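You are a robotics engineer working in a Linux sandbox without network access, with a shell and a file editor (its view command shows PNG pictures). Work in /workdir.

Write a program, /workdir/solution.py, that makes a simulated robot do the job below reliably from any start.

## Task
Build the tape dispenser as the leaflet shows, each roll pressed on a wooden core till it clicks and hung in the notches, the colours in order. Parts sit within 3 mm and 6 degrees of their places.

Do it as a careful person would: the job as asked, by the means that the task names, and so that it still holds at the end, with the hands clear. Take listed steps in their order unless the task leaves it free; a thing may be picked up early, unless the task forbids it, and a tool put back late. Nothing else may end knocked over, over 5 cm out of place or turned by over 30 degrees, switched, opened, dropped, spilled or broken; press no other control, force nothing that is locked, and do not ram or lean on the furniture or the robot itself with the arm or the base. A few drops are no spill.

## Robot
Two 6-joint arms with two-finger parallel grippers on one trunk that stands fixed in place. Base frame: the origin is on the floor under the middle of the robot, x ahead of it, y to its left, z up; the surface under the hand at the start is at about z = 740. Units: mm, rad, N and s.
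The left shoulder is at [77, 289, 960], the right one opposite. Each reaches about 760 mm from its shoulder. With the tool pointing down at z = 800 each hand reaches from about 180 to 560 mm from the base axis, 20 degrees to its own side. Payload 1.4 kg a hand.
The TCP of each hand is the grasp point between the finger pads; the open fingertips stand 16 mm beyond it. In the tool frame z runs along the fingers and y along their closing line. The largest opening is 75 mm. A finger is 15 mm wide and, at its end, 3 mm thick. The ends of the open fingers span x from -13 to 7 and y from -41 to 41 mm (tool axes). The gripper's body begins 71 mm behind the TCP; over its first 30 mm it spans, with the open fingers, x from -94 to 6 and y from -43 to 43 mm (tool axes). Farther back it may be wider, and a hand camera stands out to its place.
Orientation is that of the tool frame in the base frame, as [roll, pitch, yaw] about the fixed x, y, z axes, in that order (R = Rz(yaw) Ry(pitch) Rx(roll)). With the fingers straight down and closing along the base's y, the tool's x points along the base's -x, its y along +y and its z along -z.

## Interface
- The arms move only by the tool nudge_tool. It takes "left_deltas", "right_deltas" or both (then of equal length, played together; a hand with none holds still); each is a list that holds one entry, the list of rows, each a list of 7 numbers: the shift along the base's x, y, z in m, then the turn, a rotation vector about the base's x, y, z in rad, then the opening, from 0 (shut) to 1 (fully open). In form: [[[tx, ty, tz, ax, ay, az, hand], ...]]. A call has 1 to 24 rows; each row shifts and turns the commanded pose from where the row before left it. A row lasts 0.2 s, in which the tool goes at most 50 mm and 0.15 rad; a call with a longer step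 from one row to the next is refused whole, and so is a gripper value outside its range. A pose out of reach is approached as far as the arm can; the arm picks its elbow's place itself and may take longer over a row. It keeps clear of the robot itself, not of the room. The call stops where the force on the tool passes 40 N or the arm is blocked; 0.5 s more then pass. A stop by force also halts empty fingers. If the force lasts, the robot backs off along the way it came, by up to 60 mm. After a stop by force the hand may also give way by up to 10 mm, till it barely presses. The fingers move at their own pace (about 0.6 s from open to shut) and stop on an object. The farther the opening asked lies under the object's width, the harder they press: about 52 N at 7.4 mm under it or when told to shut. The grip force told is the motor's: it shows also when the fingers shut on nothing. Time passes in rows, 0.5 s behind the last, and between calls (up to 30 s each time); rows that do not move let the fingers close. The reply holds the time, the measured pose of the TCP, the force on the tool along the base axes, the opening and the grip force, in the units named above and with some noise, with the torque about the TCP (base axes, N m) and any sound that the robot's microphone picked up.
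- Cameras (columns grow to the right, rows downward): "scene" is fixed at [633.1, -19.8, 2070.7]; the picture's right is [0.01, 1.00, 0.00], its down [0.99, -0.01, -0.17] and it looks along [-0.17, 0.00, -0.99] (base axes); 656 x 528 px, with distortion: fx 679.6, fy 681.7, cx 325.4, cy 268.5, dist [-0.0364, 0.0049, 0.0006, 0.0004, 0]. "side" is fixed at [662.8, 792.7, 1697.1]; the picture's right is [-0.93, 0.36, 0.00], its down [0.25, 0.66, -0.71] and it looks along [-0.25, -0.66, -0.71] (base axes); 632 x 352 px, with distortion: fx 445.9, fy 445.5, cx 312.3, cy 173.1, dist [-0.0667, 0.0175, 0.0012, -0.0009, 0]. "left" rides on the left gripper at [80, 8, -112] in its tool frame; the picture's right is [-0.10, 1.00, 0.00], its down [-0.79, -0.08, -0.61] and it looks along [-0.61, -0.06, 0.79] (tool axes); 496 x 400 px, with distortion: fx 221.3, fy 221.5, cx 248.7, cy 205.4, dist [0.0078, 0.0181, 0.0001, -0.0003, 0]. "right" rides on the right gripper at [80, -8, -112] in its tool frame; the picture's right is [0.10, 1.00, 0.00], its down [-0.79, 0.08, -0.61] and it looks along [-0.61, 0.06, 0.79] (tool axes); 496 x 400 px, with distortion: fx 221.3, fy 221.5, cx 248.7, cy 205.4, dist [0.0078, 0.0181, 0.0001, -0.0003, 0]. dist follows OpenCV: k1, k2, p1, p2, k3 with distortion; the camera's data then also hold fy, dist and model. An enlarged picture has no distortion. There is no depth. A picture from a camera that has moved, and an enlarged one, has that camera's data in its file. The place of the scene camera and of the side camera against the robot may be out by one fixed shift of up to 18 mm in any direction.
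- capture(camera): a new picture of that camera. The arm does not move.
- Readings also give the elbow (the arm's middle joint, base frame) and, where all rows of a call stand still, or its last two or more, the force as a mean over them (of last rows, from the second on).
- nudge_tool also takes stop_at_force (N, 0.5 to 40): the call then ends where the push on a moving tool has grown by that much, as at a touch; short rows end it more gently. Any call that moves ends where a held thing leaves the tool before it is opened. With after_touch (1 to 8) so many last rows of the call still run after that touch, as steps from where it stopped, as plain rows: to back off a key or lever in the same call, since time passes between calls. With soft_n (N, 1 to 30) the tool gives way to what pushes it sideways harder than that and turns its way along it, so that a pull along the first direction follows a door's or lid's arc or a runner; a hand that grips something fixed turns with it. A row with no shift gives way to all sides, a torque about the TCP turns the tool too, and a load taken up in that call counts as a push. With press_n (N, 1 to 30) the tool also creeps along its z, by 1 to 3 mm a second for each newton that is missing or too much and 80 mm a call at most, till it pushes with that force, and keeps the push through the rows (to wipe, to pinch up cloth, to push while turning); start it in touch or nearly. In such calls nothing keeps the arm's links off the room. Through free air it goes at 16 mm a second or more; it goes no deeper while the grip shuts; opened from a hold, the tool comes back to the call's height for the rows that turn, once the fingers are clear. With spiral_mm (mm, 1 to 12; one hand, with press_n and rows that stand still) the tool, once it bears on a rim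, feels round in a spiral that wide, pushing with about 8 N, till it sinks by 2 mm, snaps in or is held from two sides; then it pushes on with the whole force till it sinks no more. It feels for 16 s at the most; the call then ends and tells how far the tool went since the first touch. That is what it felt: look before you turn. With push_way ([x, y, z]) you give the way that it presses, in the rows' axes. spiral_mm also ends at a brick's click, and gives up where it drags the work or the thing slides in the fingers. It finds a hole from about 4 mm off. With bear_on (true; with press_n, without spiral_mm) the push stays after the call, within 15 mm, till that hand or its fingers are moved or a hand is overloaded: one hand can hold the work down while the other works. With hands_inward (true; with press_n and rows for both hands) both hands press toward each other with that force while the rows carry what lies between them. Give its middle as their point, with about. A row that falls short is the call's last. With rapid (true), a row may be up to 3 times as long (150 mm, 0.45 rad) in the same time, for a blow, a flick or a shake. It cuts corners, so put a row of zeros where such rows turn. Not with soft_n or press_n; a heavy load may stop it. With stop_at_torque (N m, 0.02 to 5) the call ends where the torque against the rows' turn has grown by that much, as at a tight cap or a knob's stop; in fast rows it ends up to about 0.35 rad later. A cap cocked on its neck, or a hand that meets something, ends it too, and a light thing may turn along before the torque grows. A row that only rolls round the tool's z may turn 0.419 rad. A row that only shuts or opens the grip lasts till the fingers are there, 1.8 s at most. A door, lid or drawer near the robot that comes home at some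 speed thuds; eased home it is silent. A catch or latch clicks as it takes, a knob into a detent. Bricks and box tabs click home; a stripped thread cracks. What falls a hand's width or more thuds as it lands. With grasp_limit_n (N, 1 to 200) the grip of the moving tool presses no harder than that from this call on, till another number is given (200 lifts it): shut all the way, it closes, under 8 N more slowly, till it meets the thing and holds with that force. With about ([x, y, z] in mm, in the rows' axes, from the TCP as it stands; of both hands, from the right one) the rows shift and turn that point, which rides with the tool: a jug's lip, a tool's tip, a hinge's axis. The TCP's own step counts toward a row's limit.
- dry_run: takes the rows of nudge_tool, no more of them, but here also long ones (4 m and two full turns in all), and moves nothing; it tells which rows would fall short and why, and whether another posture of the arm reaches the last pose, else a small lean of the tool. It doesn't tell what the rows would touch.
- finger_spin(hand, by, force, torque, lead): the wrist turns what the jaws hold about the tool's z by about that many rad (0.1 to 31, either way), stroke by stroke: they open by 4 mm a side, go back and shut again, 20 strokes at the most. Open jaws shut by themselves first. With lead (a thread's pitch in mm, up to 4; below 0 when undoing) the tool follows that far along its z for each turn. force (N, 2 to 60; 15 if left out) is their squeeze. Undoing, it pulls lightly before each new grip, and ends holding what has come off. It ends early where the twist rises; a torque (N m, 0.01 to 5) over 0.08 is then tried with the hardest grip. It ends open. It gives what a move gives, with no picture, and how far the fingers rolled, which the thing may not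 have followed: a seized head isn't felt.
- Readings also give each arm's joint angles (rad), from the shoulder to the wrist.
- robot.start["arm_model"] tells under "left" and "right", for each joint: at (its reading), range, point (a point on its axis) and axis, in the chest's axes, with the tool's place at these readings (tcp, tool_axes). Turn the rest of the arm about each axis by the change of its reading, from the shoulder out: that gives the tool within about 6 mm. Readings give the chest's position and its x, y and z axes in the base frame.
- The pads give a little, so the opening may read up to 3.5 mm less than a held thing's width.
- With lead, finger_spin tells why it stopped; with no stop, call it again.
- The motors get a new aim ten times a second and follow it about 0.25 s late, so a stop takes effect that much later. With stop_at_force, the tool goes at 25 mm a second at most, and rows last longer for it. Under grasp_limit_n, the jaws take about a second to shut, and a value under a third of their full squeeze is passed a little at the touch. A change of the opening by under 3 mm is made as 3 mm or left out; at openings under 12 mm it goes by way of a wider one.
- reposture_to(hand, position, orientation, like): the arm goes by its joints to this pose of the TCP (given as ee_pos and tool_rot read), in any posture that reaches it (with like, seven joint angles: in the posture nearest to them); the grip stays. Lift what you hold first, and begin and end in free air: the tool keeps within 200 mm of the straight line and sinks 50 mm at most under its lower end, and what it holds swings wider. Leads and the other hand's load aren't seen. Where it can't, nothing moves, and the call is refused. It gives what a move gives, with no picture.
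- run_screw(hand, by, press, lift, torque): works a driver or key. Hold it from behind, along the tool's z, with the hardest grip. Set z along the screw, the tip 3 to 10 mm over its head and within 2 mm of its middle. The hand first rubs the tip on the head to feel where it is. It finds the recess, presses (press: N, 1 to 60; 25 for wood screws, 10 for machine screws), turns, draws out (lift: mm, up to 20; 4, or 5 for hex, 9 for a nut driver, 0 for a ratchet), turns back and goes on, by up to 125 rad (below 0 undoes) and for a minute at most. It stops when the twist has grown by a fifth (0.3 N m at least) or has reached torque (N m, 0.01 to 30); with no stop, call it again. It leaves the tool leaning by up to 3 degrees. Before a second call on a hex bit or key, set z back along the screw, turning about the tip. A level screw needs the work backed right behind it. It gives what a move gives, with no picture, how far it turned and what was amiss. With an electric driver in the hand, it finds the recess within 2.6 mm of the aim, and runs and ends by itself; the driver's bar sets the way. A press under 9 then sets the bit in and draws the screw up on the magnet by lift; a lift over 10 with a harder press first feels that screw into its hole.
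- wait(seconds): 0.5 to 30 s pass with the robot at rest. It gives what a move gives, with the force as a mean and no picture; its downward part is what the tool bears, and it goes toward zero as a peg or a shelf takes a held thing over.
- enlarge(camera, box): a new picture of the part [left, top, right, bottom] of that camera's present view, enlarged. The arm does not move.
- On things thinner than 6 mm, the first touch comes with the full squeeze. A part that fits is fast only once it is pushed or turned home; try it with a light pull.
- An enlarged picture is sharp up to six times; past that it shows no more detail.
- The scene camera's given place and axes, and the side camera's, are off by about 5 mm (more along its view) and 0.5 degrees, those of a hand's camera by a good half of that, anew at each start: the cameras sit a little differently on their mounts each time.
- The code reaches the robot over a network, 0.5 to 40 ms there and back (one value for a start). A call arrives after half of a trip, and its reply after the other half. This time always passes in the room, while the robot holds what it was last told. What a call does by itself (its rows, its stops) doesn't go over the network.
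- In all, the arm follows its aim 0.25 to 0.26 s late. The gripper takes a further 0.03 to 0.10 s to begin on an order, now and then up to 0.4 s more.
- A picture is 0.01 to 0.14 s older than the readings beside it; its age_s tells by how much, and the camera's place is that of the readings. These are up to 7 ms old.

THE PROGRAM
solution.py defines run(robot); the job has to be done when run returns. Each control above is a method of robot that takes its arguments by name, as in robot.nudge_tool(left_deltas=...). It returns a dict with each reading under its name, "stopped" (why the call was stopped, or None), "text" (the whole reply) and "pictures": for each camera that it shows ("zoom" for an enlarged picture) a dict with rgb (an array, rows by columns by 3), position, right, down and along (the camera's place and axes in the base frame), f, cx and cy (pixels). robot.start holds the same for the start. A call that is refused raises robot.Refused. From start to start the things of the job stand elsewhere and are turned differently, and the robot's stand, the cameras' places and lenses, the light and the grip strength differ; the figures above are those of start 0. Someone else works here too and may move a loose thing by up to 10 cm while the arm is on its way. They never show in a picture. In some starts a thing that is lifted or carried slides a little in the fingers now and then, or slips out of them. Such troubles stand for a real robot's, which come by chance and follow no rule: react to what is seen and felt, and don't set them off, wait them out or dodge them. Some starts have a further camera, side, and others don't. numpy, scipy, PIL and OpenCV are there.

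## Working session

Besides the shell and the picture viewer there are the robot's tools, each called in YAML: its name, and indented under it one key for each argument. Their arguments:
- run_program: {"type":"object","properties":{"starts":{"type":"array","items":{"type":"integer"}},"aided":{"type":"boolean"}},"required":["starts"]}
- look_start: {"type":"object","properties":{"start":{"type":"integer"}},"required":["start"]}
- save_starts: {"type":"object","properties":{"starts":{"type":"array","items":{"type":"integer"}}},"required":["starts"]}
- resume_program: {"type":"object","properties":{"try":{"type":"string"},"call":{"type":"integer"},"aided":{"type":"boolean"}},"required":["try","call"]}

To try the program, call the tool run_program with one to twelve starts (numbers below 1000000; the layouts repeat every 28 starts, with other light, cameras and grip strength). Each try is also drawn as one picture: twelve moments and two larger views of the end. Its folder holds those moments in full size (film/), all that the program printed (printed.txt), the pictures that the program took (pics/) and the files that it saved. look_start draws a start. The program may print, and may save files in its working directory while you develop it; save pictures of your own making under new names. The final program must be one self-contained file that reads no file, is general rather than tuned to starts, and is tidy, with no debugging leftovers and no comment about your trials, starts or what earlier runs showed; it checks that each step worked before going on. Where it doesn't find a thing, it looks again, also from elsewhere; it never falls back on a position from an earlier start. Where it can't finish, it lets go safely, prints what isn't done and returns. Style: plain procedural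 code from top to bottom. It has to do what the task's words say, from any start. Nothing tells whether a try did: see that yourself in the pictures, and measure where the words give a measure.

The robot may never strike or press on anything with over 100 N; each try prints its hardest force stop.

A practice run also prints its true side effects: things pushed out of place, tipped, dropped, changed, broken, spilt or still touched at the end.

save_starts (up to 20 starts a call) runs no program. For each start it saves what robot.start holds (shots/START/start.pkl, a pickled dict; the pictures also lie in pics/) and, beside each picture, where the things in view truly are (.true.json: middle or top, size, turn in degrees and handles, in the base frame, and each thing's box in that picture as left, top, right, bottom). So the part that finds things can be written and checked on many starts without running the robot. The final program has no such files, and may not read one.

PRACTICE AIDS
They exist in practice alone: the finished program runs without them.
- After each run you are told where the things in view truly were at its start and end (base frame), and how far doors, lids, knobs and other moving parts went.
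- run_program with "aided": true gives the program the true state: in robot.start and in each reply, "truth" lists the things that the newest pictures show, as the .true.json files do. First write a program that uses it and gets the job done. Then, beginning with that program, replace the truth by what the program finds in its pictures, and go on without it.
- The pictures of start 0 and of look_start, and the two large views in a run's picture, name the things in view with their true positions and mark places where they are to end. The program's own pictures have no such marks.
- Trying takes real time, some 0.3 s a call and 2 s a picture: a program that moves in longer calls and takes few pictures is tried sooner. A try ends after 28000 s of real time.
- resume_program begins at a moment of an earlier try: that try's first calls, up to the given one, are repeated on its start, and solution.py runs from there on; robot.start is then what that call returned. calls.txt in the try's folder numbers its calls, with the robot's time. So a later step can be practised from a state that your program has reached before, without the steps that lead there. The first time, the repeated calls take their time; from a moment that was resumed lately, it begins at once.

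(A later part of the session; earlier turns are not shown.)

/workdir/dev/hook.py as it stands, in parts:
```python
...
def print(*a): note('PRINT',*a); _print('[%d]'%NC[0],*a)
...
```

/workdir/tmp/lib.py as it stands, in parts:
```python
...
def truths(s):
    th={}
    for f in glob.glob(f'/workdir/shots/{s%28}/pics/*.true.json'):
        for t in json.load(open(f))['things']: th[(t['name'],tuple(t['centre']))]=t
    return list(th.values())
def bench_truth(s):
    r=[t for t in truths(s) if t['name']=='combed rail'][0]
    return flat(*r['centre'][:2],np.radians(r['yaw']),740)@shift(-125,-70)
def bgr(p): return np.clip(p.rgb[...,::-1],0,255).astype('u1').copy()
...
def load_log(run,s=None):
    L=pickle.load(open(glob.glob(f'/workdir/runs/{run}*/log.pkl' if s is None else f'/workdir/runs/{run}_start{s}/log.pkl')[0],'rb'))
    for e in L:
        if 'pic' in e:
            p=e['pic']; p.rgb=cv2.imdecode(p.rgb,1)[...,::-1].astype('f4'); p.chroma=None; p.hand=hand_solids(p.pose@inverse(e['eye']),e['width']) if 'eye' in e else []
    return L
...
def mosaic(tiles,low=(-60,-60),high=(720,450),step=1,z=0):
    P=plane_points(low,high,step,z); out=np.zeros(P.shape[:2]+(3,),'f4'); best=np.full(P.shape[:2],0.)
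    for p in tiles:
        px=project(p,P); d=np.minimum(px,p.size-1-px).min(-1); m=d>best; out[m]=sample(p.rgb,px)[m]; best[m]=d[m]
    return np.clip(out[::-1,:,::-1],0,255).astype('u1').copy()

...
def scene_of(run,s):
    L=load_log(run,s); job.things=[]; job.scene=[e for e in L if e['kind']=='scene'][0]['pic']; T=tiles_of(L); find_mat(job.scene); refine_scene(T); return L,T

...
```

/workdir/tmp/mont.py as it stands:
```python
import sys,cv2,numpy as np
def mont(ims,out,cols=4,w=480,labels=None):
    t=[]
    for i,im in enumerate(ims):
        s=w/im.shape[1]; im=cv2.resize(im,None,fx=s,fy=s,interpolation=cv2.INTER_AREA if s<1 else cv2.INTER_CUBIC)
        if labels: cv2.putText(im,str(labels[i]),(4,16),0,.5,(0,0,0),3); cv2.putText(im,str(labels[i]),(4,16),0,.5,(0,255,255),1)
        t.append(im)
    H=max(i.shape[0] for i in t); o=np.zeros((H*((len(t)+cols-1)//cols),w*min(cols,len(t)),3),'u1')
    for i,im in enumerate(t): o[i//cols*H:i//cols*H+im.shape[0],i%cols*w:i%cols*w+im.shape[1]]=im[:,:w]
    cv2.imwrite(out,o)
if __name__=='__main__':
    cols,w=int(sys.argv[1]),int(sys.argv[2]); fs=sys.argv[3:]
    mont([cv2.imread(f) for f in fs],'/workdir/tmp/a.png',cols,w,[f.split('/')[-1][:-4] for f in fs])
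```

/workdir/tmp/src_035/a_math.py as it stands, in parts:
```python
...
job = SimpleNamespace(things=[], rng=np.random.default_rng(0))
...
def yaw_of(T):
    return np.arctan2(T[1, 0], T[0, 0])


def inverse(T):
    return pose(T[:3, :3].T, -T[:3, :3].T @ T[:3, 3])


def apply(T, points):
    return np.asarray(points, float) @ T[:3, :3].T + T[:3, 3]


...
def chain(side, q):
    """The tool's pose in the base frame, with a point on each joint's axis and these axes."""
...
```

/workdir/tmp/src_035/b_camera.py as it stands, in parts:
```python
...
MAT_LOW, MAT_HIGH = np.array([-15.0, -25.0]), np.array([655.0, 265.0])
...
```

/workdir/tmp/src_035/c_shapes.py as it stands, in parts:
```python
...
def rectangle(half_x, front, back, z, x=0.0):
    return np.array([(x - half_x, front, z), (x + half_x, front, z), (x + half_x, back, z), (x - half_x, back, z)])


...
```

```bash
cd /workdir; cat src/c_shapes.py | sed -n 1,250p
```

```text
# ---------------------------------------------------------------- shapes of the parts

# How the colour changes on crossing an edge into a part, as weights of red, green and blue.
BRIGHT, DARK, WARM, RED, PALE = (0.4, 0.4, 0.2), (-0.5, -0.4, -0.1), (1.2, 0, -1.2), (1, -1, 0), (0.15, 0.15, 0.7)
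BROWN, ANY = (0.5, -0.8, -0.6), (0, 0, 0)
TAPES = {'red': RED, 'yellow': (0.8, 0.4, -1), 'green': (-0.3, 2, -1.5), 'blue': (-0.2, -0.8, 1.2)}
SLOTS, GAPS, RACK_SLOTS = 29.0 * np.arange(-2, 3), 29.0 * np.arange(-1.5, 2), 36.0 * np.arange(-2, 3)
HOLES = [(x, y) for x in (-38.0, 38.0) for y in (-36.0, 36.0)]
FLOOR, SLOT_FLOOR, BASE_TOP, JIG_TOP, FULL_OPENING = 6.0, 8.0, 16.0, 12.0, 75.0
RAIL_SLOT, RAIL_SEAT, NOTCH, NOTCH_SEAT = -33.0, 27.0, 12.2, 37.6
CORE_PIN, CORE_MIDDLE, ROLL_SEAT = 5.0, 14.0, 6.5
CHEEK_PROFILE = [[(-42, 2), (-40.5, 0), (-35, 0), (-35, 39.5), (-36.2, 42), (-42, 42)],
                 [(-35, 0), (-31, 0), (-31, 34), (-35, 34)],
                 [(-31, 0), (-21, 0), (-21, 30), (-24, 42), (-29.8, 42), (-31, 39.5)],
                 [(-21, 0), (-16, 0), (-16, 30), (-21, 30)],
                 [(-16, 0), (7.7, 0), (7.7, 49.5), (5.3, 53), (-3, 51.5), (-8, 47.6), (-16, 30)],
                 [(7.7, 0), (16.7, 0), (16.7, 33.8), (7.7, 33.8)],
                 [(16.7, 0), (40.5, 0), (42, 2), (42, 40), (36, 49), (25, 53), (19.1, 53), (16.7, 49.5)]]


def block(xs, ys, zs):
    return np.array(list(itertools.product(xs, ys, zs)), float)


def ring(radius, z, x=0.0, y=0.0, sides=24):
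    angles = np.arange(sides) * 2 * np.pi / sides
    return np.c_[x + radius * np.cos(angles), y + radius * np.sin(angles), np.full(sides, z)]


def drum(radius, low, high, sides=32):
    return np.r_[ring(radius, low, sides=sides), ring(radius, high, sides=sides)]


def rectangle(half_x, front, back, z, x=0.0):
    return np.array([(x - half_x, front, z), (x + half_x, front, z), (x + half_x, back, z), (x - half_x, back, z)])


def stroke(start, end, inward, faces, tone, spacing):
    """Samples of a straight edge: place, direction, the way into the part, the normals of its two faces, tone."""
    length = np.linalg.norm(end - start)
    count = int(length / spacing) + 1
    places = start + np.outer((np.arange(count) + 0.5) / count, end - start)
    return np.c_[places, np.tile(np.r_[(end - start) / length, inward, *faces, tone], (count, 1))]


def rim(corners, tone, spacing=3.0):
    """Samples of the edge of a flat face whose corners run anticlockwise."""
    normal = np.cross(corners[1] - corners[0], corners[2] - corners[1])
    normal = normal / np.linalg.norm(normal)
    return np.concatenate([stroke(a, b, np.cross(normal, b - a), (normal, -normal), tone, spacing)
                           for a, b in zip(corners, np.roll(corners, -1, axis=0))])


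def circle(radius, z, tone, x=0.0, y=0.0):
    sides = 12 + 4 * int(radius / 2.5)
    return rim(ring(radius / np.cos(np.pi / sides), z, x, y, sides), tone, 99)


def outline(piece, tone, spacing=3.0):
    """Samples of all edges of a convex piece; each counts where it is seen as part of the silhouette."""
    hull, rows = ConvexHull(piece), []
    for face, neighbours in enumerate(hull.neighbors):
        for corner, other in enumerate(neighbours):
            normals = hull.equations[[face, other], :3]
            if other > face and normals[0] @ normals[1] < 0.9999:
                ends = piece[np.delete(hull.simplices[face], corner)]
                rows.append(stroke(*ends, -normals.sum(0), normals, tone, spacing))
    return np.concatenate(rows)


def make_shape(pieces, edges=(), **spots):
    """A union of convex pieces, with the edges that show in pictures and level spots of a known colour."""
    planes = [np.unique(ConvexHull(piece).equations.round(5), axis=0) for piece in pieces]
    corners = np.concatenate(pieces)
    middle = (corners.min(0) + corners.max(0)) / 2
    shape = SimpleNamespace(planes=np.concatenate(planes), first=np.cumsum([0] + [len(p) for p in planes[:-1]]),
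                            pieces=pieces, corners=corners, middle=middle, spots=spots, edges=None,
                            radius=np.linalg.norm(corners - middle, axis=1).max(),
                            grips=[], turns=[np.eye(4)], stores=[], seats=[])
    if len(edges):
        rows, solid = np.concatenate(edges), new_thing('', shape, np.eye(4))
        place, first, second = rows[:, :3], rows[:, 9:12], rows[:, 12:15]
        exposed = [distance(solid, place + 0.6 * a - 0.3 * b) > 0 for a, b in ((first, second), (second, first))]
        shape.edges = shape.edges_lying = rows[exposed[0] & (exposed[1] | ((first * second).sum(1) < -0.99))]
        shape.skin = shape.edges[np.unique(np.round(shape.edges[:, :3] / 7), axis=0, return_index=True)[1], :3]
    return shape


def new_thing(name, shape, where, on=None):
    return SimpleNamespace(name=name, shape=shape, pose=where, on=on, lost=False, fallen=False)


def distance(thing, points):
    """A lower bound of each point's distance from the thing; below 0 inside it."""
    planes = thing.shape.planes
    heights = apply(inverse(thing.pose), points) @ planes[:, :3].T + planes[:, 3]
    return np.maximum.reduceat(heights, thing.shape.first, axis=1).min(1)


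def hides(thing, points, eye):
    """Which of the points the thing hides from the eye."""
    planes, local = thing.shape.planes, inverse(thing.pose)
    here = apply(local, points) @ planes[:, :3].T + planes[:, 3] + 0.35
    rate = planes[:, :3] @ apply(local, eye) + planes[:, 3] + 0.35 - here
    crossing = -here / np.where(np.abs(rate) < 1e-9, 1e-9, rate)
    enter = np.maximum.reduceat(np.where(rate < 0, crossing, 0), thing.shape.first, axis=1)
    leave = np.minimum.reduceat(np.where(rate < 0, 1, crossing), thing.shape.first, axis=1)
    return (np.maximum(enter, 0) < np.minimum(leave, 1)).any(1)


def base_shape():
    edges = [rim(rectangle(6.3, -42.5, 42.5, BASE_TOP, x), DARK, 4) for x in SLOTS]
    edges = np.concatenate(edges + [rim(rectangle(75, -42.5, 50.5, BASE_TOP), BRIGHT, 4)])
    stripe = rim(rectangle(75, -50.5, -42.5, BASE_TOP), RED, 4)
    ribs = [block(xs, (-50.5, 50.5), (0, BASE_TOP)) for xs in np.r_[-75, np.c_[SLOTS - 6.3, SLOTS + 6.3].ravel(), 75].reshape(-1, 2)]
    bars = [block((-75, 75), ys, (0, BASE_TOP)) for ys in ((-50.5, -42.5), (42.5, 50.5))]
    return make_shape([block((-75, 75), (-50.5, 50.5), (0, SLOT_FLOOR)), *ribs, *bars], [edges[edges[:, 1] > -42.4], stripe],
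                      red=block(np.arange(-68, 69, 8), [-46.5], [BASE_TOP]),
                      wood=block((-70, -43.5, -14.5, 14.5, 43.5, 70), (-30, 0, 30, 45), [BASE_TOP]))


def jig_shape():
    edges = [rim(rectangle(62, -60, 60, JIG_TOP), BRIGHT, 5)] + [circle(4.7, JIG_TOP, DARK, *hole) for hole in HOLES]
    return make_shape([block((-62, 62), (-60, 60), (0, JIG_TOP))], edges,
                      wood=block(np.arange(-56, 57, 14), np.arange(-54, 55, 18), [JIG_TOP]),
                      mat=rim(rectangle(70, -68, 68, JIG_TOP), ANY, 12)[:, :3])


def cheek_pieces(x=0.0, z=0.0):
    return [np.array([(x + side, u, z + v) for side in (-5, 5) for u, v in piece], float) for piece in CHEEK_PROFILE]


def cheek_shape():
    """Standing, a cheek shows as a brown outline; lying, by the rims of its faces."""
    tops = [rim(rectangle(4.99, front, front + 5.8, 42), BRIGHT, 2) for front in (-42, -29.8)]
    shape = make_shape(cheek_pieces(), [outline(piece, BROWN, 2.5) for piece in cheek_pieces()] + tops)
    shape.edges_lying = shape.edges[np.abs(shape.edges[:, 3]) < 0.1]
    shape.edges_lying[:, 9:] = 1, 0, 0, -1, 0, 0, *ANY
    return shape


def rack_shape(loaded):
    """The rack, with or without the five cheeks that stand in it."""
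    tray = block((-84.7, 84.7), (-49.6, 49.6), (0, JIG_TOP))
    cheeks = [piece for x in RACK_SLOTS for piece in cheek_pieces(x, FLOOR)] if loaded else []
    edges = [rim(rectangle(84.7, -49.6, 49.6, JIG_TOP), BRIGHT, 4), outline(tray, WARM, 5)]
    return make_shape([tray] + cheeks, edges + [outline(piece, BROWN, 8) for piece in cheeks],
                      timber=block(np.arange(-78, 79, 12), np.arange(-42, 43, 12), [JIG_TOP]),
                      mat=rim(rectangle(97, -60, 60, JIG_TOP), ANY, 12)[:, :3])


def holder_shape(loaded):
    """The rail's holder, with or without the rail."""
    tray, rail = block((-79, 79), (-11.9, 11.9), (0, JIG_TOP)), [block((-71, 71), (-1.5, 1.5), (FLOOR, FLOOR + 22))]
    return make_shape([tray] + rail * loaded, [rim(rectangle(79, -11.9, 11.9, JIG_TOP), BRIGHT), outline(tray, WARM, 5)],
                      timber=block(np.arange(-72, 73, 12), (-8, 8), [JIG_TOP]),
                      mat=np.r_[block(np.r_[-70:-20:12, 70:20:-12], (-26, 26), [JIG_TOP]), block((-90, 90), (-8, 8), [JIG_TOP])])


def rail_shape():
    """The rail: a bar with the teeth of its comb below it."""
    ends = np.r_[-71, np.c_[SLOTS - 5.3, SLOTS + 5.3].ravel(), 71].reshape(-1, 2)
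    pieces = [block((-71, 71), (-1.5, 1.5), (7, 22))] + [block(xs, (-1.5, 1.5), (0, 7)) for xs in ends]
    return make_shape(pieces, [outline(piece, ANY, 2.5) for piece in pieces])


def core_pieces():
    body = np.r_[drum(15.3, ROLL_SEAT, 21.7), ring(14, 23, sides=32)]
    return [drum(3.75, 0, 28, 12), drum(17.5, CORE_PIN, ROLL_SEAT), body]


def core_shape():
    _, flange, body = core_pieces()
    return make_shape(core_pieces(), [outline(flange, WARM, 4), outline(body, WARM, 3), circle(3.4, 28, PALE)],
                      core=np.r_[ring(7, 20, sides=8), ring(12, 20, sides=12)])


def roll_shape(colour, z=0.0, core=()):
    """A roll whose lower face lies at z, on the given pieces of a core or by itself."""
    tape = drum(24, z, z + 15, 40)
    edges = [outline(tape, TAPES[colour], 4), circle(17, z + 15, PALE), circle(15.7, z + 15, DARK)]
    return make_shape([tape, *core], edges + [outline(piece, ANY, 4) for piece in core[1:2]],
                      **{colour: ring(20.7, z + 15, sides=16)})


def leaflet_shape():
    front = np.array([(-210, 0, 0), (210, 0, 0), (210, 146, 263), (-210, 146, 263)], float)
    return make_shape([np.r_[front, block((-210, 210), (0.1, 190), (0, 1))]], [rim(front, PALE, 8)])


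def finger_section(z):
    """How far a finger reaches along the tool's -x at that z, and how thick it is there."""
    levels = (-70, -63, -60, -50, -40, -20, 0, 16)
    return (np.interp(z, levels, (-100, -100, -92, -68, -55, -35, -18, -5)),
            np.interp(z, levels, (23, 23, 23, 20, 16, 8, 5.5, 3)))


def finger_shape(sign):
    def slab(levels):
        return np.concatenate([block((finger_section(z)[0], 6), (0, sign * finger_section(z)[1]), [z]) for z in levels])
    return make_shape([slab((16, 0, -20)), slab((-20, -40)), slab((-40, -70))])


def jaws_shape():
    """Both fingers, wide open, as the hand's camera sees them: their near edges lean a little toward it."""
    lean = shift(4.2, 0, 15.7) @ pose(ry(-0.08)) @ shift(-6, 0, -16)
    fingers = [[apply(lean, piece + (0, sign * FULL_OPENING / 2, 0)) for piece in FINGERS[sign].pieces] for sign in FINGERS]
    return make_shape([*fingers[0], *fingers[1], apply(lean, PALM.pieces[0])],
                      [outline(piece, DARK, 2) for pieces in fingers for piece in pieces[:2]])


def finger_balls():
    """Balls (x, y, z, radius) on the skin of one finger, y counted from its inner face."""
    balls = []
    for z in (16, 12, 8, 4, 0, -5, -10, -15, -21, -28, -36, -44, -52, -60, -68):
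        reach, thickness = finger_section(z)
        for x in np.linspace(reach, 6, int((6 - reach) / (4 + 0.14 * (16 - z))) + 2):
            balls += [(x, y, z, 0.04 * (16 - z)) for y in (0, thickness)]
    return np.array(balls)


def body_balls():
    """Balls (x, y, z, radius) that cover the gripper's body, its motors and the hand's camera."""
    balls = [(*point, 8) for point in block(np.linspace(-91, 3, 7), np.linspace(-40, 40, 6), (-75, -96))]
    balls += [(-44, 0, z, 37) for z in (-115, -140, -166, -185)] + [(-88, 0, -111, 22)]
    balls += [(x, 0, -133, 14) for x in (0, 20, 40, 60)]
    return np.array(balls + [(94, 0, -131, 27), (84, 0, -117, 14)], float)


BASE, JIG, CHEEK, RAIL, CORE, LEAFLET = (build() for build in (base_shape, jig_shape, cheek_shape, rail_shape,
                                                               core_shape, leaflet_shape))
RACK, FULL_RACK, HOLDER, FULL_HOLDER = rack_shape(False), rack_shape(True), holder_shape(False), holder_shape(True)
ROLLS = {colour: roll_shape(colour) for colour in TAPES}
SPOOLS = {colour: roll_shape(colour, ROLL_SEAT, core_pieces()) for colour in TAPES}
FINGERS = {sign: finger_shape(sign) for sign in (-1, 1)}
PALM = make_shape([block((-100, 6), (-43, 43), (-100, -66)), block((-100, -11), (-33, 33), (-215, -100))])
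EYE_MOUNT = make_shape([block((-11, 112), (-22, 22), (-150, -108))])
LIMB, WRIST = make_shape([drum(45, -45, 300, 10)]), make_shape([drum(36, -36, 102, 10)])
TRUNK = make_shape([block((-75, 165), (-430, 430), (800, 875)), drum(30, 800, 1800, 8)]
                   + [drum(50, 800, 1000, 8) + (60, y, 0) for y in (-300, 300)])
JAWS, FINGER_BALLS, BODY_BALLS = jaws_shape(), finger_balls(), body_balls()


def hand_solids(tool, opening):
    fingers = [new_thing('finger', FINGERS[sign], tool @ shift(y=sign * opening / 2)) for sign in FINGERS]
    return fingers + [new_thing('palm', PALM, tool)]
```

```bash
cd /workdir; cat > tmp/c1008.py <<'E'
from lib import *
L=load_log('038',1008)
S=[e for e in L if e['kind']=='sight']
last=[e for e in S if e['pic'].n<240][-1]
B=last['bench']
for n,s,p in last['things']:
    if n in('leaflet','wall','next bench','red roll','jig','trunk'): print(n,p[:3,3],np.degrees(yaw_of(p)))
Bi=inverse(B)
for e in L:
    if e['kind']=='send' and 238<=e['n']<=335 and e['arm']=='right':
        tool,j,a=chain(-1,e['motors']); ta=chain(-1,e['aim'])[0] if e['aim'] is not None else tool
        print(e['n'],'q',e['motors'],'tcp',apply(Bi,tool[:3,3]).round(),'cam',apply(Bi@tool,(94,0,-131)).round(),'elb',apply(Bi,j[2]).round(),'wr',apply(Bi,j[3]).round(),'aim',apply(Bi,ta[:3,3]).round(), 'STOP' if e['stopped'] else '')
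        if e['stopped'] and e['n']<262: print('    ',[l for l in e['text'].split('\n') if 'stopped' in l or 'leant' in l])
E
cd tmp; python c1008.py | cut -c1-330
```

```text
trunk [ 607.2  -188.81 -740.  ] 132.66591669092642
next bench [655. 265.   0.] 0.0
leaflet [275.75 265.39   0.02] -0.3468987274375952
wall [  0.   265.39   0.  ] 0.0
jig [544.66 180.17  -0.04] 0.007859588918355488
red roll [633.02 364.43  -0.  ] 0.004453770221333148
239 q [ 0.27  0.5   1.85  0.85  1.55 -0.03] tcp [509. 218.  84.] cam [587. 181. 221.] elb [647. 142. 452.] wr [459. 249. 321.] aim [509. 218.  85.] 
243 q [-0.18  0.14  1.9   0.69  1.76 -1.25] tcp [616. 427. 209.] cam [716. 392. 330.] elb [741. 118. 481.] wr [602. 319. 424.] aim [633. 356.  62.] STOP
     ['stopped in row 9 (right hand): the force on the tool passed its limit at 46 N (the readings are from after the stop); the commanded pose is now the measured one']
245 q [-0.19  0.18  1.88  0.71  1.74 -1.28] tcp [615. 426. 198.] cam [714. 400. 323.] elb [736. 126. 480.] wr [598. 327. 417.] aim [633. 356.  62.] STOP
     ['stopped in row 7 (right hand): the force on the tool passed its limit at 47 N (the readings are from after the stop); the commanded pose is now the measured one']
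247 q [-0.18  0.19  1.87  0.71  1.74 -1.28] tcp [613. 426. 197.] cam [712. 400. 321.] elb [735. 127. 479.] wr [596. 328. 417.] aim [633. 355.  62.] STOP
     ['stopped in row 6 (right hand): the force on the tool passed its limit at 47 N (the readings are from after the stop); the commanded pose is now the measured one']
248 q [-0.6  -0.32  1.6   1.44  1.57  0.  ] tcp [735. 278. 360.] cam [761. 142. 442.] elb [786.   8. 471.] wr [746. 223. 598.] aim [736. 277. 363.] 
255 q [-0.6  -0.32  1.6   1.44  1.57  0.  ] tcp [735. 278. 360.] cam [761. 142. 442.] elb [786.   9. 471.] wr [745. 223. 598.] aim [735. 279. 360.] 
258 q [-0.21  0.26  1.9   0.91  1.61 -1.45] tcp [634. 377. 149.] cam [719. 408. 283.] elb [726. 144. 475.] wr [597. 342. 388.] aim [632. 359.  61.] STOP
     ['stopped in row 18 (right hand): the force on the tool passed its limit at 43 N (the readings are from after the stop); the commanded pose is now the measured one']
260 q [-0.18  0.23  1.91  0.82  1.66 -1.47] tcp [621. 397. 162.] cam [707. 415. 297.] elb [729. 136. 477.] wr [594. 332. 394.] aim [632. 358.  61.] STOP
     ['stopped in row 16 (right hand): the force on the tool passed its limit at 40 N (the readings are from after the stop); the commanded pose is now the measured one']
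261 q [-0.18  0.38  1.98  0.91  1.48 -1.58] tcp [626. 335.  92.] cam [703. 409. 213.] elb [707. 167. 465.] wr [585. 343. 333.] aim [628. 364.  65.] 
264 q [-0.6  -0.31  1.6   1.45  1.58  0.  ] tcp [736. 279. 359.] cam [761. 143. 442.] elb [785.  10. 471.] wr [746. 225. 597.] aim [737. 279. 362.] 
271 q [-0.6  -0.31  1.6   1.45  1.57  0.  ] tcp [736. 279. 360.] cam [761. 143. 443.] elb [786.  11. 471.] wr [745. 225. 598.] aim [736. 280. 359.] 
274 q [-0.17  0.27  1.89  0.86  1.58 -1.15] tcp [613. 369. 147.] cam [713. 374. 273.] elb [722. 144. 474.] wr [585. 337. 387.] aim [632. 359.  61.] STOP
276 q [-0.22  0.28  1.92  0.83  1.56 -1.5 ] tcp [621. 389. 138.] cam [713. 423. 267.] elb [724. 149. 473.] wr [599. 346. 378.] aim [632. 359.  61.] STOP
277 q [-0.18  0.38  1.98  0.9   1.47 -1.59] tcp [624. 336.  91.] cam [703. 410. 210.] elb [708. 167. 465.] wr [586. 344. 333.] aim [633. 360.  62.] 
280 q [-0.6  -0.3   1.6   1.44  1.57  0.  ] tcp [736. 281. 359.] cam [760. 146. 442.] elb [785.  12. 472.] wr [745. 228. 597.] aim [737. 280. 362.] 
287 q [-0.6  -0.3   1.59  1.44  1.57  0.  ] tcp [735. 282. 359.] cam [760. 146. 442.] elb [785.  13. 472.] wr [745. 228. 597.] aim [735. 282. 358.] 
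290 q [-0.17  0.26  1.9   0.85  1.58 -1.13] tcp [613. 369. 149.] cam [714. 372. 274.] elb [723. 142. 475.] wr [587. 336. 389.] aim [632. 359.  61.] STOP
292 q [-0.17  0.26  1.94  0.77  1.63 -1.37] tcp [613. 390. 146.] cam [706. 404. 276.] elb [724. 141. 475.] wr [589. 332. 381.] aim [632. 359.  61.] STOP
294 q [-0.22  0.28  1.93  0.77  1.55 -1.53] tcp [614. 396. 137.] cam [709. 428. 263.] elb [725. 148. 474.] wr [600. 344. 375.] aim [632. 359.  61.] STOP
296 q [-0.6  -0.29  1.6   1.44  1.57  0.  ] tcp [735. 283. 356.] cam [760. 148. 441.] elb [785.  15. 473.] wr [745. 232. 595.] aim [735. 282. 358.] 
303 q [-0.6  -0.29  1.6   1.44  1.57  0.  ] tcp [735. 283. 356.] cam [760. 148. 441.] elb [785.  15. 473.] wr [744. 232. 595.] aim [734. 283. 356.] 
306 q [-0.18  0.28  1.91  0.84  1.58 -1.21] tcp [615. 373. 140.] cam [714. 383. 267.] elb [721. 146. 474.] wr [587. 339. 380.] aim [631. 360.  63.] STOP
308 q [-0.17  0.25  1.93  0.77  1.63 -1.39] tcp [611. 394. 150.] cam [705. 408. 281.] elb [725. 140. 476.] wr [589. 332. 384.] aim [631. 360.  63.] STOP
309 q [-0.18  0.41  1.99  0.89  1.49 -1.61] tcp [627. 336.  81.] cam [700. 412. 202.] elb [702. 173. 462.] wr [583. 346. 322.] aim [628. 367.  68.] 
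312 q [-0.6  -0.3   1.59  1.44  1.57 -0.  ] tcp [737. 281. 360.] cam [761. 145. 442.] elb [785.  12. 472.] wr [746. 227. 598.] aim [737. 280. 362.] 
319 q [-0.6  -0.3   1.59  1.44  1.57 -0.01] tcp [737. 281. 360.] cam [762. 145. 442.] elb [785.  12. 472.] wr [746. 227. 598.] aim [736. 282. 360.] 
322 q [-0.17  0.26  1.9   0.84  1.57 -1.16] tcp [613. 371. 148.] cam [715. 375. 273.] elb [724. 141. 475.] wr [588. 335. 389.] aim [631. 360.  63.] STOP
324 q [-0.16  0.24  1.92  0.78  1.64 -1.37] tcp [609. 392. 155.] cam [703. 404. 285.] elb [726. 138. 476.] wr [587. 330. 389.] aim [631. 360.  63.] STOP
326 q [-0.18  0.27  1.93  0.77  1.62 -1.41] tcp [612. 394. 145.] cam [705. 411. 276.] elb [723. 143. 475.] wr [590. 335. 381.] aim [631. 360.  63.] STOP
328 q [-0.61 -0.3   1.59  1.44  1.57 -0.  ] tcp [736. 282. 359.] cam [761. 146. 442.] elb [785.  12. 472.] wr [746. 228. 597.] aim [736. 280. 362.] 
```

```bash
cd /workdir; cat > tmp/nb.py <<'E'
from lib import *
own=('dispenser base','notched cheek','combed rail','wooden core','tape roll')
for s in range(28):
    B=bench_truth(s); T=truths(s); out=[]
    for t in T:
        c=apply(inverse(B),np.array(t['centre'],float))
        if not any(k in t['name'] for k in own): out.append('%s %s %s'%(t['name'][:14],c.round().astype(int),t.get('size') if t['name']!='leaflet' else ''))
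    far=[ '%s %s'%(t['name'][:3],apply(inverse(B),np.array(t['centre'],float))[:2].round().astype(int)) for t in T if any(k in t['name'] for k in own) and (lambda c:c[0]>600 or c[1]>280)(apply(inverse(B),np.array(t['centre'],float)))]
    print(s,' | '.join(sorted(out))[:260],'  FAR',far)
E
cd tmp; python nb.py | sed 's/  */ /g'
```

```text
0 leaflet [310 359 133] FAR ['red [583 364]', 'gre [616 167]']
1 leaflet [245 346 133] FAR ['woo [527 336]', 'red [642 257]', 'gre [632 153]']
2 pink paper blo [727 215 15] [56.0, 78.0, 3.0] FAR ['woo [630 305]', 'red [628 194]', 'gre [602 79]']
3 leaflet [315 356 133] FAR ['woo [571 339]', 'red [636 222]', 'gre [604 133]']
4 pink paper blo [727 215 15] [56.0, 78.0, 3.0] FAR ['woo [597 393]', 'woo [597 329]', 'red [646 204]', 'gre [629 119]']
5 leaflet [294 356 133] FAR ['red [587 395]', 'gre [601 57]']
6 front cover [809 62 15] [56.0, 70.0, 2.0] FAR ['woo [626 183]', 'gre [631 341]']
7 pink paper blo [727 215 15] [56.0, 78.0, 3.0] FAR ['woo [590 336]', 'red [608 195]', 'gre [669 358]']
8 pink paper blo [727 215 15] [56.0, 78.0, 3.0] FAR ['red [632 246]', 'gre [636 87]']
9 pink paper blo [726 216 15] [56.0, 78.0, 3.0] FAR ['woo [655 330]', 'woo [647 250]']
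10 orange paper b [890 50 15] [56.0, 94.0, 3.0] FAR ['woo [653 215]', 'gre [589 315]']
11 pink paper blo [726 216 15] [56.0, 78.0, 3.0] FAR ['woo [592 368]', 'red [619 215]', 'gre [637 80]']
12 front cover [809 62 15] [56.0, 70.0, 2.0] FAR ['woo [591 321]', 'red [644 387]', 'gre [640 169]']
13 front cover [809 62 15] [56.0, 70.0, 2.0] FAR ['woo [640 400]', 'woo [634 323]', 'red [614 194]']
14 pink paper blo [727 215 15] [56.0, 78.0, 3.0] FAR ['woo [562 337]', 'red [648 206]', 'gre [609 53]']
15 leaflet [315 356 133] FAR ['red [624 134]', 'gre [613 342]']
16 pink paper blo [727 215 15] [56.0, 78.0, 3.0] FAR ['woo [606 294]', 'red [615 196]', 'gre [607 107]']
17 leaflet [315 356 133] FAR ['woo [650 166]', 'red [598 330]', 'gre [624 59]']
18 pink paper blo [726 214 15] [56.0, 78.0, 3.0] FAR ['woo [637 237]', 'woo [626 136]', 'red [630 301]']
19 pink paper blo [727 215 15] [56.0, 78.0, 3.0] FAR ['woo [611 214]', 'red [570 361]', 'gre [633 76]']
20 leaflet [315 355 133] FAR ['red [624 255]']
21 front cover [809 62 15] [56.0, 70.0, 2.0] FAR ['woo [640 277]', 'red [628 205]']
22 leaflet [315 356 133] FAR ['red [626 259]', 'gre [626 52]']
23 leaflet [330 357 133] FAR ['red [622 294]', 'gre [619 74]']
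24 pink paper blo [727 215 15] [56.0, 78.0, 3.0] FAR ['woo [640 368]', 'red [606 90]']
25 pink paper blo [727 215 15] [56.0, 78.0, 3.0] FAR ['woo [583 344]', 'woo [662 321]', 'gre [629 120]']
26 leaflet [315 355 133] FAR ['red [604 217]', 'gre [624 301]']
27 pink paper blo [727 215 15] [56.0, 78.0, 3.0] FAR ['woo [627 234]', 'woo [613 138]', 'red [606 356]']
```

```bash
cd /workdir; sed -n 1,40p runs/038_start1008/debug.txt | cut -c1-160; cat src/b_camera.py
```

```text
find_everything   (call 0, t 0, real 0)
    sight 15 left n=1057 jump [-9.6 -4.2 -1.5 | -1.1 1.9 2.3] tcp [375.8 -17.2 144.6] w 75.1
    sight 17 left n=1233 jump [2.4 5.6 5.2 | 0.1 -0.0 0.1] tcp [210.4 165.3 184.7] w 75.1
    sight 20 left n=1051 jump [0.0 -0.6 -0.4 | -0.0 -0.2 0.1] tcp [130.5  51.4 135.8] w 75.1
    sight 23 left n=1134 jump [-0.8 0.2 0.0 | 0.1 0.1 0.0] tcp [438.7  72.4 154.9] w 75.1
    sight 25 left n=1122 jump [-2.2 1.3 0.4 | -0.1 0.1 -0.1] tcp [192.2  -5.6 181.6] w 75.1
    sight 27 left n=736 jump [0.1 0.6 -0.6 | 0.0 -0.1 -0.0] tcp [ 36.3  -6.4 137.6] w 75.1
    sight 29 left n=1378 jump [0.4 0.3 0.0 | -0.0 -0.2 0.0] tcp [457.2  41.  149.8] w 75.1
    sight 31 left n=1100 jump [0.1 -0.4 -0.4 | -0.0 -0.0 -0.0] tcp [407.8 110.1 172.9] w 75.1
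    sight 36 right n=850 jump [-11.6 -10.9 9.0 | 0.7 3.9 -1.8] tcp [385.8  87.3 155.2] w 75.1
    sight 38 right n=1560 jump [2.6 -2.2 -0.7 | 0.2 0.2 -0.1] tcp [282.7 132.  167.9] w 75.1
    sight 41 right n=1114 jump [1.5 -0.6 -0.9 | 0.2 0.1 0.0] tcp [274.  -25.3 138.7] w 75.1
    sight 43 right n=2275 jump [-0.5 0.6 -0.0 | 0.1 -0.1 0.0] tcp [383.  108.  136.8] w 75.1
    sight 46 right n=1449 jump [-0.6 0.9 0.4 | 0.1 0.2 0.1] tcp [469.4 144.1 133.8] w 75.1
    sight 48 right n=863 jump [0.5 0.3 -0.4 | 0.1 -0.0 -0.0] tcp [288.1 133.9 142.6] w 75.1
    sight 50 right n=861 jump [-0.2 0.0 -0.1 | 0.0 0.0 0.0] tcp [392.2  -7.3 137.7] w 75.1
    sight 52 right n=1281 jump [-0.4 -0.6 -0.2 | 0.1 0.1 0.1] tcp [581.2 133.5 130.9] w 75.1
search   (call 52, t 128, real 99)
search   (call 52, t 128, real 150)
registered [0.77 1.39]
 -> None
fit_part cheek  (call 52, t 128, real 198)
place_base   (call 52, t 128, real 198)
  pick cheek left  (call 52, t 128, real 199)
    sight 57 left n=736 jump [-0.1 -0.3 0.9 | 0.1 -0.0 0.0] tcp [231.6 181.4  98. ] w 23.8
      fit cheek 0.67/236 [-0.1 -0.2 -0.0 | -0.0 -0.3 -0.2] +- [0.3 0.3 0.2] ERR [ 0.28 -0.15 -0.01] tilt 0/0.3
    sight 59 left n=710 jump [-0.0 -0.4 -0.5 | -0.1 0.0 0.0] tcp [231.9 177.9  78.1] w 23.8
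      fit cheek 0.71/237 [0.2 -0.1 -0.0 | 0.0 -0.3 0.0] +- [0.3 0.3 0.2] ERR [ 0.39 -0.24 -0.02] tilt 0/0.6
      glide 50 q3 0.84 miss [0.9 -3.2 -8.6 | -0.7 -0.2 -0.1]
    sight 67 left n=487 jump [-0.7 0.0 0.2 | 0.0 0.0 0.0] tcp [231.6 175.3  85.8] w 9.4
      fit cheek 0.65/230 [-0.3 -0.1 -0.3 | 0.0 -0.3 -0.1] +- [0.4 0.1 0.7] ERR [ 0.65 -0.5   0.75] tilt 1/0.7
      fit cheek 0.66/235 [-1.7 -0.2 4.1 | 0.0 1.5 -0.1] +- [0.5 0.1 1. ] ERR [-0.39 -0.57  5.11] tilt 1/2.2
      hold [-2.3 -0.1 -1.6 | 0.0 -0.5 -0.1] ERR [ 0.65 -0.5   0.75] tilt 1/0.7 
   -> tilt 19 w 9.4 in-hand [-2.3 -0.1 -1.6 | 0.0 -0.5 -0.1]
  line_up left False  (call 67, t 182, real 233)
    sight 69 left n=1076 jump [-0.3 -0.3 0.7 | 0.0 0.1 -0.0] tcp [413.3 164.7  96. ] w 9.4
      fit cheek 0.68/253 [-0.6 0.1 0.9 | -0.0 0.3 -0.0] +- [0.4 0.1 0.7] ERR [ 0.05 -0.22  1.49] tilt 1/0.1
      fit cheek 0.69/253 [-0.7 0.1 1.3 | -0.0 0.2 -0.0] +- [0.5 0.1 0.9] ERR [-0.14 -0.24  1.86] tilt 1/0.0
      hold [-2.3 0.0 -1.6 | -0.0 -0.5 0.0] ERR [ 0.56 -0.3   0.58] tilt 1/0.2 
      fit base 0.87/743 [-0.1 0.0 -0.0 | -0.0 -0.0 0.0] +- [0.1 0.1 0.1] ERR [ 0.41 -0.04 -0.12] tilt 0/0.0
# ---------------------------------------------------------------- pictures and the mat's grid

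TABLE_HEIGHT = 740.0
MAT_LOW, MAT_HIGH = np.array([-15.0, -25.0]), np.array([655.0, 265.0])
AREA_LOW, AREA_HIGH = np.array([-60.0, -60.0]), np.array([720.0, 450.0])


def prepare(raw):
    """A picture without distortion; told is the camera's pose as the robot gives it."""
    rgb = raw['rgb']
    if 'dist' in raw:
        lens = np.array([[raw['f'], 0, raw['cx']], [0, raw.get('fy', raw['f']), raw['cy']], [0, 0, 1]])
        ideal = np.array([[raw['f'], 0, raw['cx']], [0, raw['f'], raw['cy']], [0, 0, 1]])
        maps = cv2.initUndistortRectifyMap(lens, np.array(raw['dist'], float), None, ideal, rgb.shape[1::-1],
                                           cv2.CV_32F)
        rgb = cv2.remap(rgb, *maps, cv2.INTER_CUBIC, borderMode=cv2.BORDER_REPLICATE)
    axes = Rotation.from_matrix(np.array([raw['right'], raw['down'], raw['along']]).T).as_matrix()
    return SimpleNamespace(rgb=rgb.astype(np.float32), f=raw['f'], centre=np.array([raw['cx'], raw['cy']]) - 0.5,
                           size=np.array(rgb.shape[1::-1]), told=pose(axes, raw['position']), pose=None,
                           hand=[], chroma=None)


def photograph(camera, box=None):
    if box is None:
        return prepare(job.robot.capture(camera=camera)['pictures'][camera])
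    return prepare(job.robot.enlarge(camera=camera, box=[int(edge) for edge in box])['pictures']['zoom'])


def project(picture, points):
    local = (np.asarray(points, float) - picture.pose[:3, 3]) @ picture.pose[:3, :3]
    return picture.f * local[..., :2] / np.maximum(local[..., 2:], 1e-3) + picture.centre


def in_frame(picture, pixels, border=2):
    return np.all((pixels > border) & (pixels < picture.size - 1 - border), axis=-1)


def rays(picture, pixels):
    return np.concatenate([(pixels - picture.centre) / picture.f, np.ones(pixels.shape[:-1] + (1,))], axis=-1)


def sample(image, pixels):
    """The image's values at any array of pixel places."""
    places = np.clip(pixels, -1e4, 1e4).astype(np.float32).reshape(-1, 2)
    padded = np.concatenate([places, np.zeros((1024 - len(places) % 1024, 2), np.float32)]).reshape(-1, 1024, 2)
    values = cv2.remap(image, padded, None, cv2.INTER_LINEAR).reshape((-1,) + image.shape[2:])
    return values[:len(places)].reshape(pixels.shape[:-1] + image.shape[2:])


def plane_points(low, high, step, z=0.0):
    x, y = np.meshgrid(*(np.arange(*span) for span in zip(low, high, step * np.ones(2))))
    return np.stack([x, y, np.full(x.shape, z)], axis=-1)


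def mat_mask(picture):
    red, green, blue = cv2.split(cv2.GaussianBlur(picture.rgb, (0, 0), 1.2) + 4)
    return ((green > 1.2 * red) & (blue > 0.72 * green) & (blue < 1.25 * green)).astype(np.float32)


def grid_lines(picture):
    """Points on the light lines of the mat: rays through each, along its line and beside it, and its strength."""
    sigma = 1.1 if picture.f < 900 else 1.5
    light = np.log(picture.rgb.mean(2) + 12)
    x = np.arange(-7, 8)
    bell = np.exp(-x * x / 2 / sigma ** 2) / (sigma * np.sqrt(2 * np.pi))
    taps = [bell, bell * x / sigma ** 2, bell * (x * x - sigma ** 2) / sigma ** 4]
    gx, gy, xx, xy, yy = (cv2.sepFilter2D(light, cv2.CV_32F, taps[a], taps[b])
                          for a, b in ((1, 0), (0, 1), (2, 0), (1, 1), (0, 2)))
    root = np.hypot(xx - yy, 2 * xy)
    ridge = (root - xx - yy) / 2
    angle = 0.5 * np.arctan2(-2 * xy, yy - xx)
    offset = (gx * np.cos(angle) + gy * np.sin(angle)) / np.maximum(ridge, 1e-6)
    found = (ridge > 0.004) & (np.abs(offset) < 0.55) & (np.abs(root - ridge) < 0.45 * ridge)
    normals = np.c_[np.cos(angle[found]), np.sin(angle[found])]
    pixels = np.argwhere(found)[:, ::-1] + offset[found][:, None] * normals
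    mask, colour = mat_mask(picture), sample(picture.rgb, pixels)
    keep = (sample(mask, pixels + 3 * sigma * normals) > 0.9) & (sample(mask, pixels - 3 * sigma * normals) > 0.9)
    keep &= colour[:, 1] > 1.05 * colour[:, 0]
    pixels, normals, strength = pixels[keep], normals[keep], ridge[found][keep]
    return (rays(picture, np.stack([pixels, pixels + normals[:, ::-1] * (-1, 1), pixels + normals])),
            strength / np.percentile(np.r_[strength, 0.02], 97))


def grid_guesses(lines, guess, spread):
    """Camera poses near guess under which the strong lines fall on a 50 mm grid."""
    pick = np.nonzero(lines[1] > 0.45)[0]
    pick = pick[::len(pick) // 250 + 1]
    first, second = lines[0][:2, pick] @ guess[:3, :3].T
    across = np.argmax(np.abs(np.cross(first, second)[:, :2]), axis=1)
    x = np.random.default_rng(0).multivariate_normal(np.zeros(6), spread, 4000)
    ways = (Rotation.from_rotvec(x[:, 3:]).as_matrix() @ first.T).astype(np.float32)
    reach = (guess[2, 3] + x[:, 2:3]).astype(np.float32) / np.maximum(-ways[:, 2], 0.05)
    score = 0
    for axis in (0, 1):
        phase = (ways[:, axis] * reach)[:, across == axis] * np.float32(2 * np.pi / 50)
        cosine, sine = np.cos(phase).sum(1), np.sin(phase).sum(1)
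        score = score + np.hypot(cosine, sine) / max(len(pick), 1)
        x[:, axis] += (25 - np.arctan2(sine, cosine) * 25 / np.pi - guess[axis, 3] - x[:, axis]) % 50 - 25
    far = np.einsum('ij,jk,ik->i', x, np.linalg.inv(spread), x)
    return [twist(guess, x[i]) for i in np.argsort(0.004 * far - score)[:4]]


def grid_fit(lines, camera, spread):
    """Refines a camera pose on the grid; also tells its doubt, how many strong lines' points fit, and their share."""
    local, strength = lines
    prior, index, strong = np.linalg.inv(spread), np.arange(len(strength)), strength > 0.45
    for pitch, width in ((50, 4), (50, 2.5), (50, 1.5), (50, 0.8), (10, 0.6), (10, 0.4), (10, 0.4)):
        ways = local @ camera[:3, :3].T
        hit, along, beside = ways * (camera[2, 3] / np.maximum(-ways[..., 2:], 0.05))
        axis = np.argmin(np.abs(along - hit)[:, :2], axis=1)
        scale = np.abs(beside - hit)[index, axis] + 1e-6
        usable = (np.abs(along - hit)[index, axis] < 0.3 * np.abs(along - hit)[index, 1 - axis]) & (scale < 2.5)
        error = (hit[index, axis] + camera[axis, 3] + pitch / 2) % pitch - pitch / 2
        slope = np.eye(3)[axis] - np.outer(hit[index, axis] / hit[:, 2], (0, 0, 1))
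        J = np.c_[slope, np.cross(hit, slope)]
        weight = (usable & (strong | (pitch == 10))) * np.minimum(2 * strength, 1) ** 2
        weight /= (1 + (error / np.maximum(width, 0.5 * scale)) ** 2) ** 2 * (scale ** 2 + (width / 2) ** 2)
        H = J.T * weight @ J
        camera = twist(camera, -np.linalg.solve(H + prior, J.T @ (weight * error)))
    fits = usable & strong & (np.abs((hit[index, axis] + camera[axis, 3] + 25) % 50 - 25) < np.maximum(scale, 0.5))
    return SimpleNamespace(camera=camera, doubt=np.linalg.inv(0.05 * H + 0.01 * prior), count=int(fits.sum()),
                           share=fits.sum() / max((usable & strong).sum(), 1))


def localise(picture, lines, guess, spread):
    """Sets the picture's pose from the grid and a guess with its spread. Returns what the grid alone says, or None."""
    picture.pose = guess
    if len(lines[1]) < 100:
        return None
    unsure = np.trace(spread[:3, :3]) > 9
    found = max((grid_fit(lines, start, spread) for start in [guess] + (grid_guesses(lines, guess, spread) if unsure else [])),
                key=lambda found: found.count)
    x = gap(found.camera, guess)
    surprise = x @ np.linalg.solve(spread + found.doubt, x)
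    if found.count < 60 or found.share < 0.8 or surprise > (400 if found.count > 400 and found.share > 0.93 else 50):
        return None
    spread = spread * max(surprise / 12, 1)
    picture.pose = twist(guess, spread @ np.linalg.solve(spread + found.doubt, x))
    return found


def find_mat(picture):
    """Sets the pose of a picture of the scene camera from the outline of the mat."""
    picture.pose = shift(z=-TABLE_HEIGHT) @ picture.told
    mask, step, best = mat_mask(picture), 4, (-np.inf, None)
    points = plane_points((-800, -800), (800, 800), step)
    size = ((MAT_HIGH - MAT_LOW) / step).round().astype(int)
    for yaw in np.radians(np.arange(-180, 0, 1.5)):
        frame = flat(400, 0, yaw)
        view = sample(mask, project(picture, apply(frame, points)))
        inner, outer = (cv2.boxFilter(view, -1, tuple(size + rim), normalize=False) for rim in (0, 16))
        _, score, _, (column, row) = cv2.minMaxLoc(2 * inner - outer)
        if score > best[0]:
            best = score, frame @ shift(*(points[row, column, :2] - (MAT_LOW + MAT_HIGH) / 2))
    if best[0] < 0.2 * size.prod():
        raise Trouble('the cutting mat is not in view')
    picture.pose = inverse(best[1]) @ picture.pose


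def bench_frame(picture):
    """The frame of the mat in the base frame, by a picture of the scene camera."""
    middle = shift(*(MAT_LOW + MAT_HIGH) / 2)
    bench = picture.told @ inverse(picture.pose) @ middle
    return flat(*bench[:2, 3], yaw_of(bench), TABLE_HEIGHT) @ inverse(middle)


def scene_tiles():
    """Enlarged pictures of the whole work area by the scene camera."""
    tiles, size = [], (AREA_HIGH - AREA_LOW) / (3, 2)
    for corner in plane_points(AREA_LOW, AREA_HIGH - 1, size).reshape(-1, 3):
        pixels = project(job.scene, corner + block((-15, size[0] + 15), (-15, size[1] + 15), (0, 30)))
        low, high = np.clip([pixels.min(0), pixels.max(0)], 0, job.scene.size)
        if np.all(high - low > 40):
            tiles.append(photograph('scene', np.r_[low, high]))
            tiles[-1].pose = job.scene.pose @ inverse(job.scene.told) @ tiles[-1].told
    return tiles


def refine_scene(tiles):
    """Sharpens the scene camera's pose on the grid in its enlarged pictures."""
    found = [grid_lines(tile) for tile in tiles]
    local = [lines[0] @ tile.told[:3, :3].T @ job.scene.told[:3, :3] for lines, tile in zip(found, tiles)]
    away = job.scene.pose[:3, 3] - (*(MAT_LOW + MAT_HIGH) / 2, 0)
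    pivot = lever(away)
    pivot[:3, 2] = away / away[2]
    localise(job.scene, (np.concatenate(local, axis=1), np.concatenate([lines[1] for lines in found])),
             job.scene.pose, pivot @ np.diag([6, 6, 15, 0.008, 0.008, 0.015]) ** 2 @ pivot.T)
    for tile in tiles:
        tile.pose = job.scene.pose @ inverse(job.scene.told) @ tile.told
```

```bash
cd /workdir/tmp; cat > c2.py <<'E'
from lib import *
L,T=scene_of('038',1008)
m=mosaic(T,(-100,-100),(800,480))
for a,b in ((MAT_LOW,MAT_HIGH),):
    cv2.rectangle(m,(int(a[0]+100),int(480-a[1])),(int(b[0]+100),int(480-b[1])),(255,0,255),1)
s=bgr(job.scene)
H=max(m.shape[0],s.shape[0]); o=np.zeros((H,m.shape[1]+s.shape[1],3),'u1'); o[:m.shape[0],:m.shape[1]]=m; o[:s.shape[0],m.shape[1]:]=s
cv2.imwrite('a.png',o)
E
python c2.py
```

```text
(no output)
```

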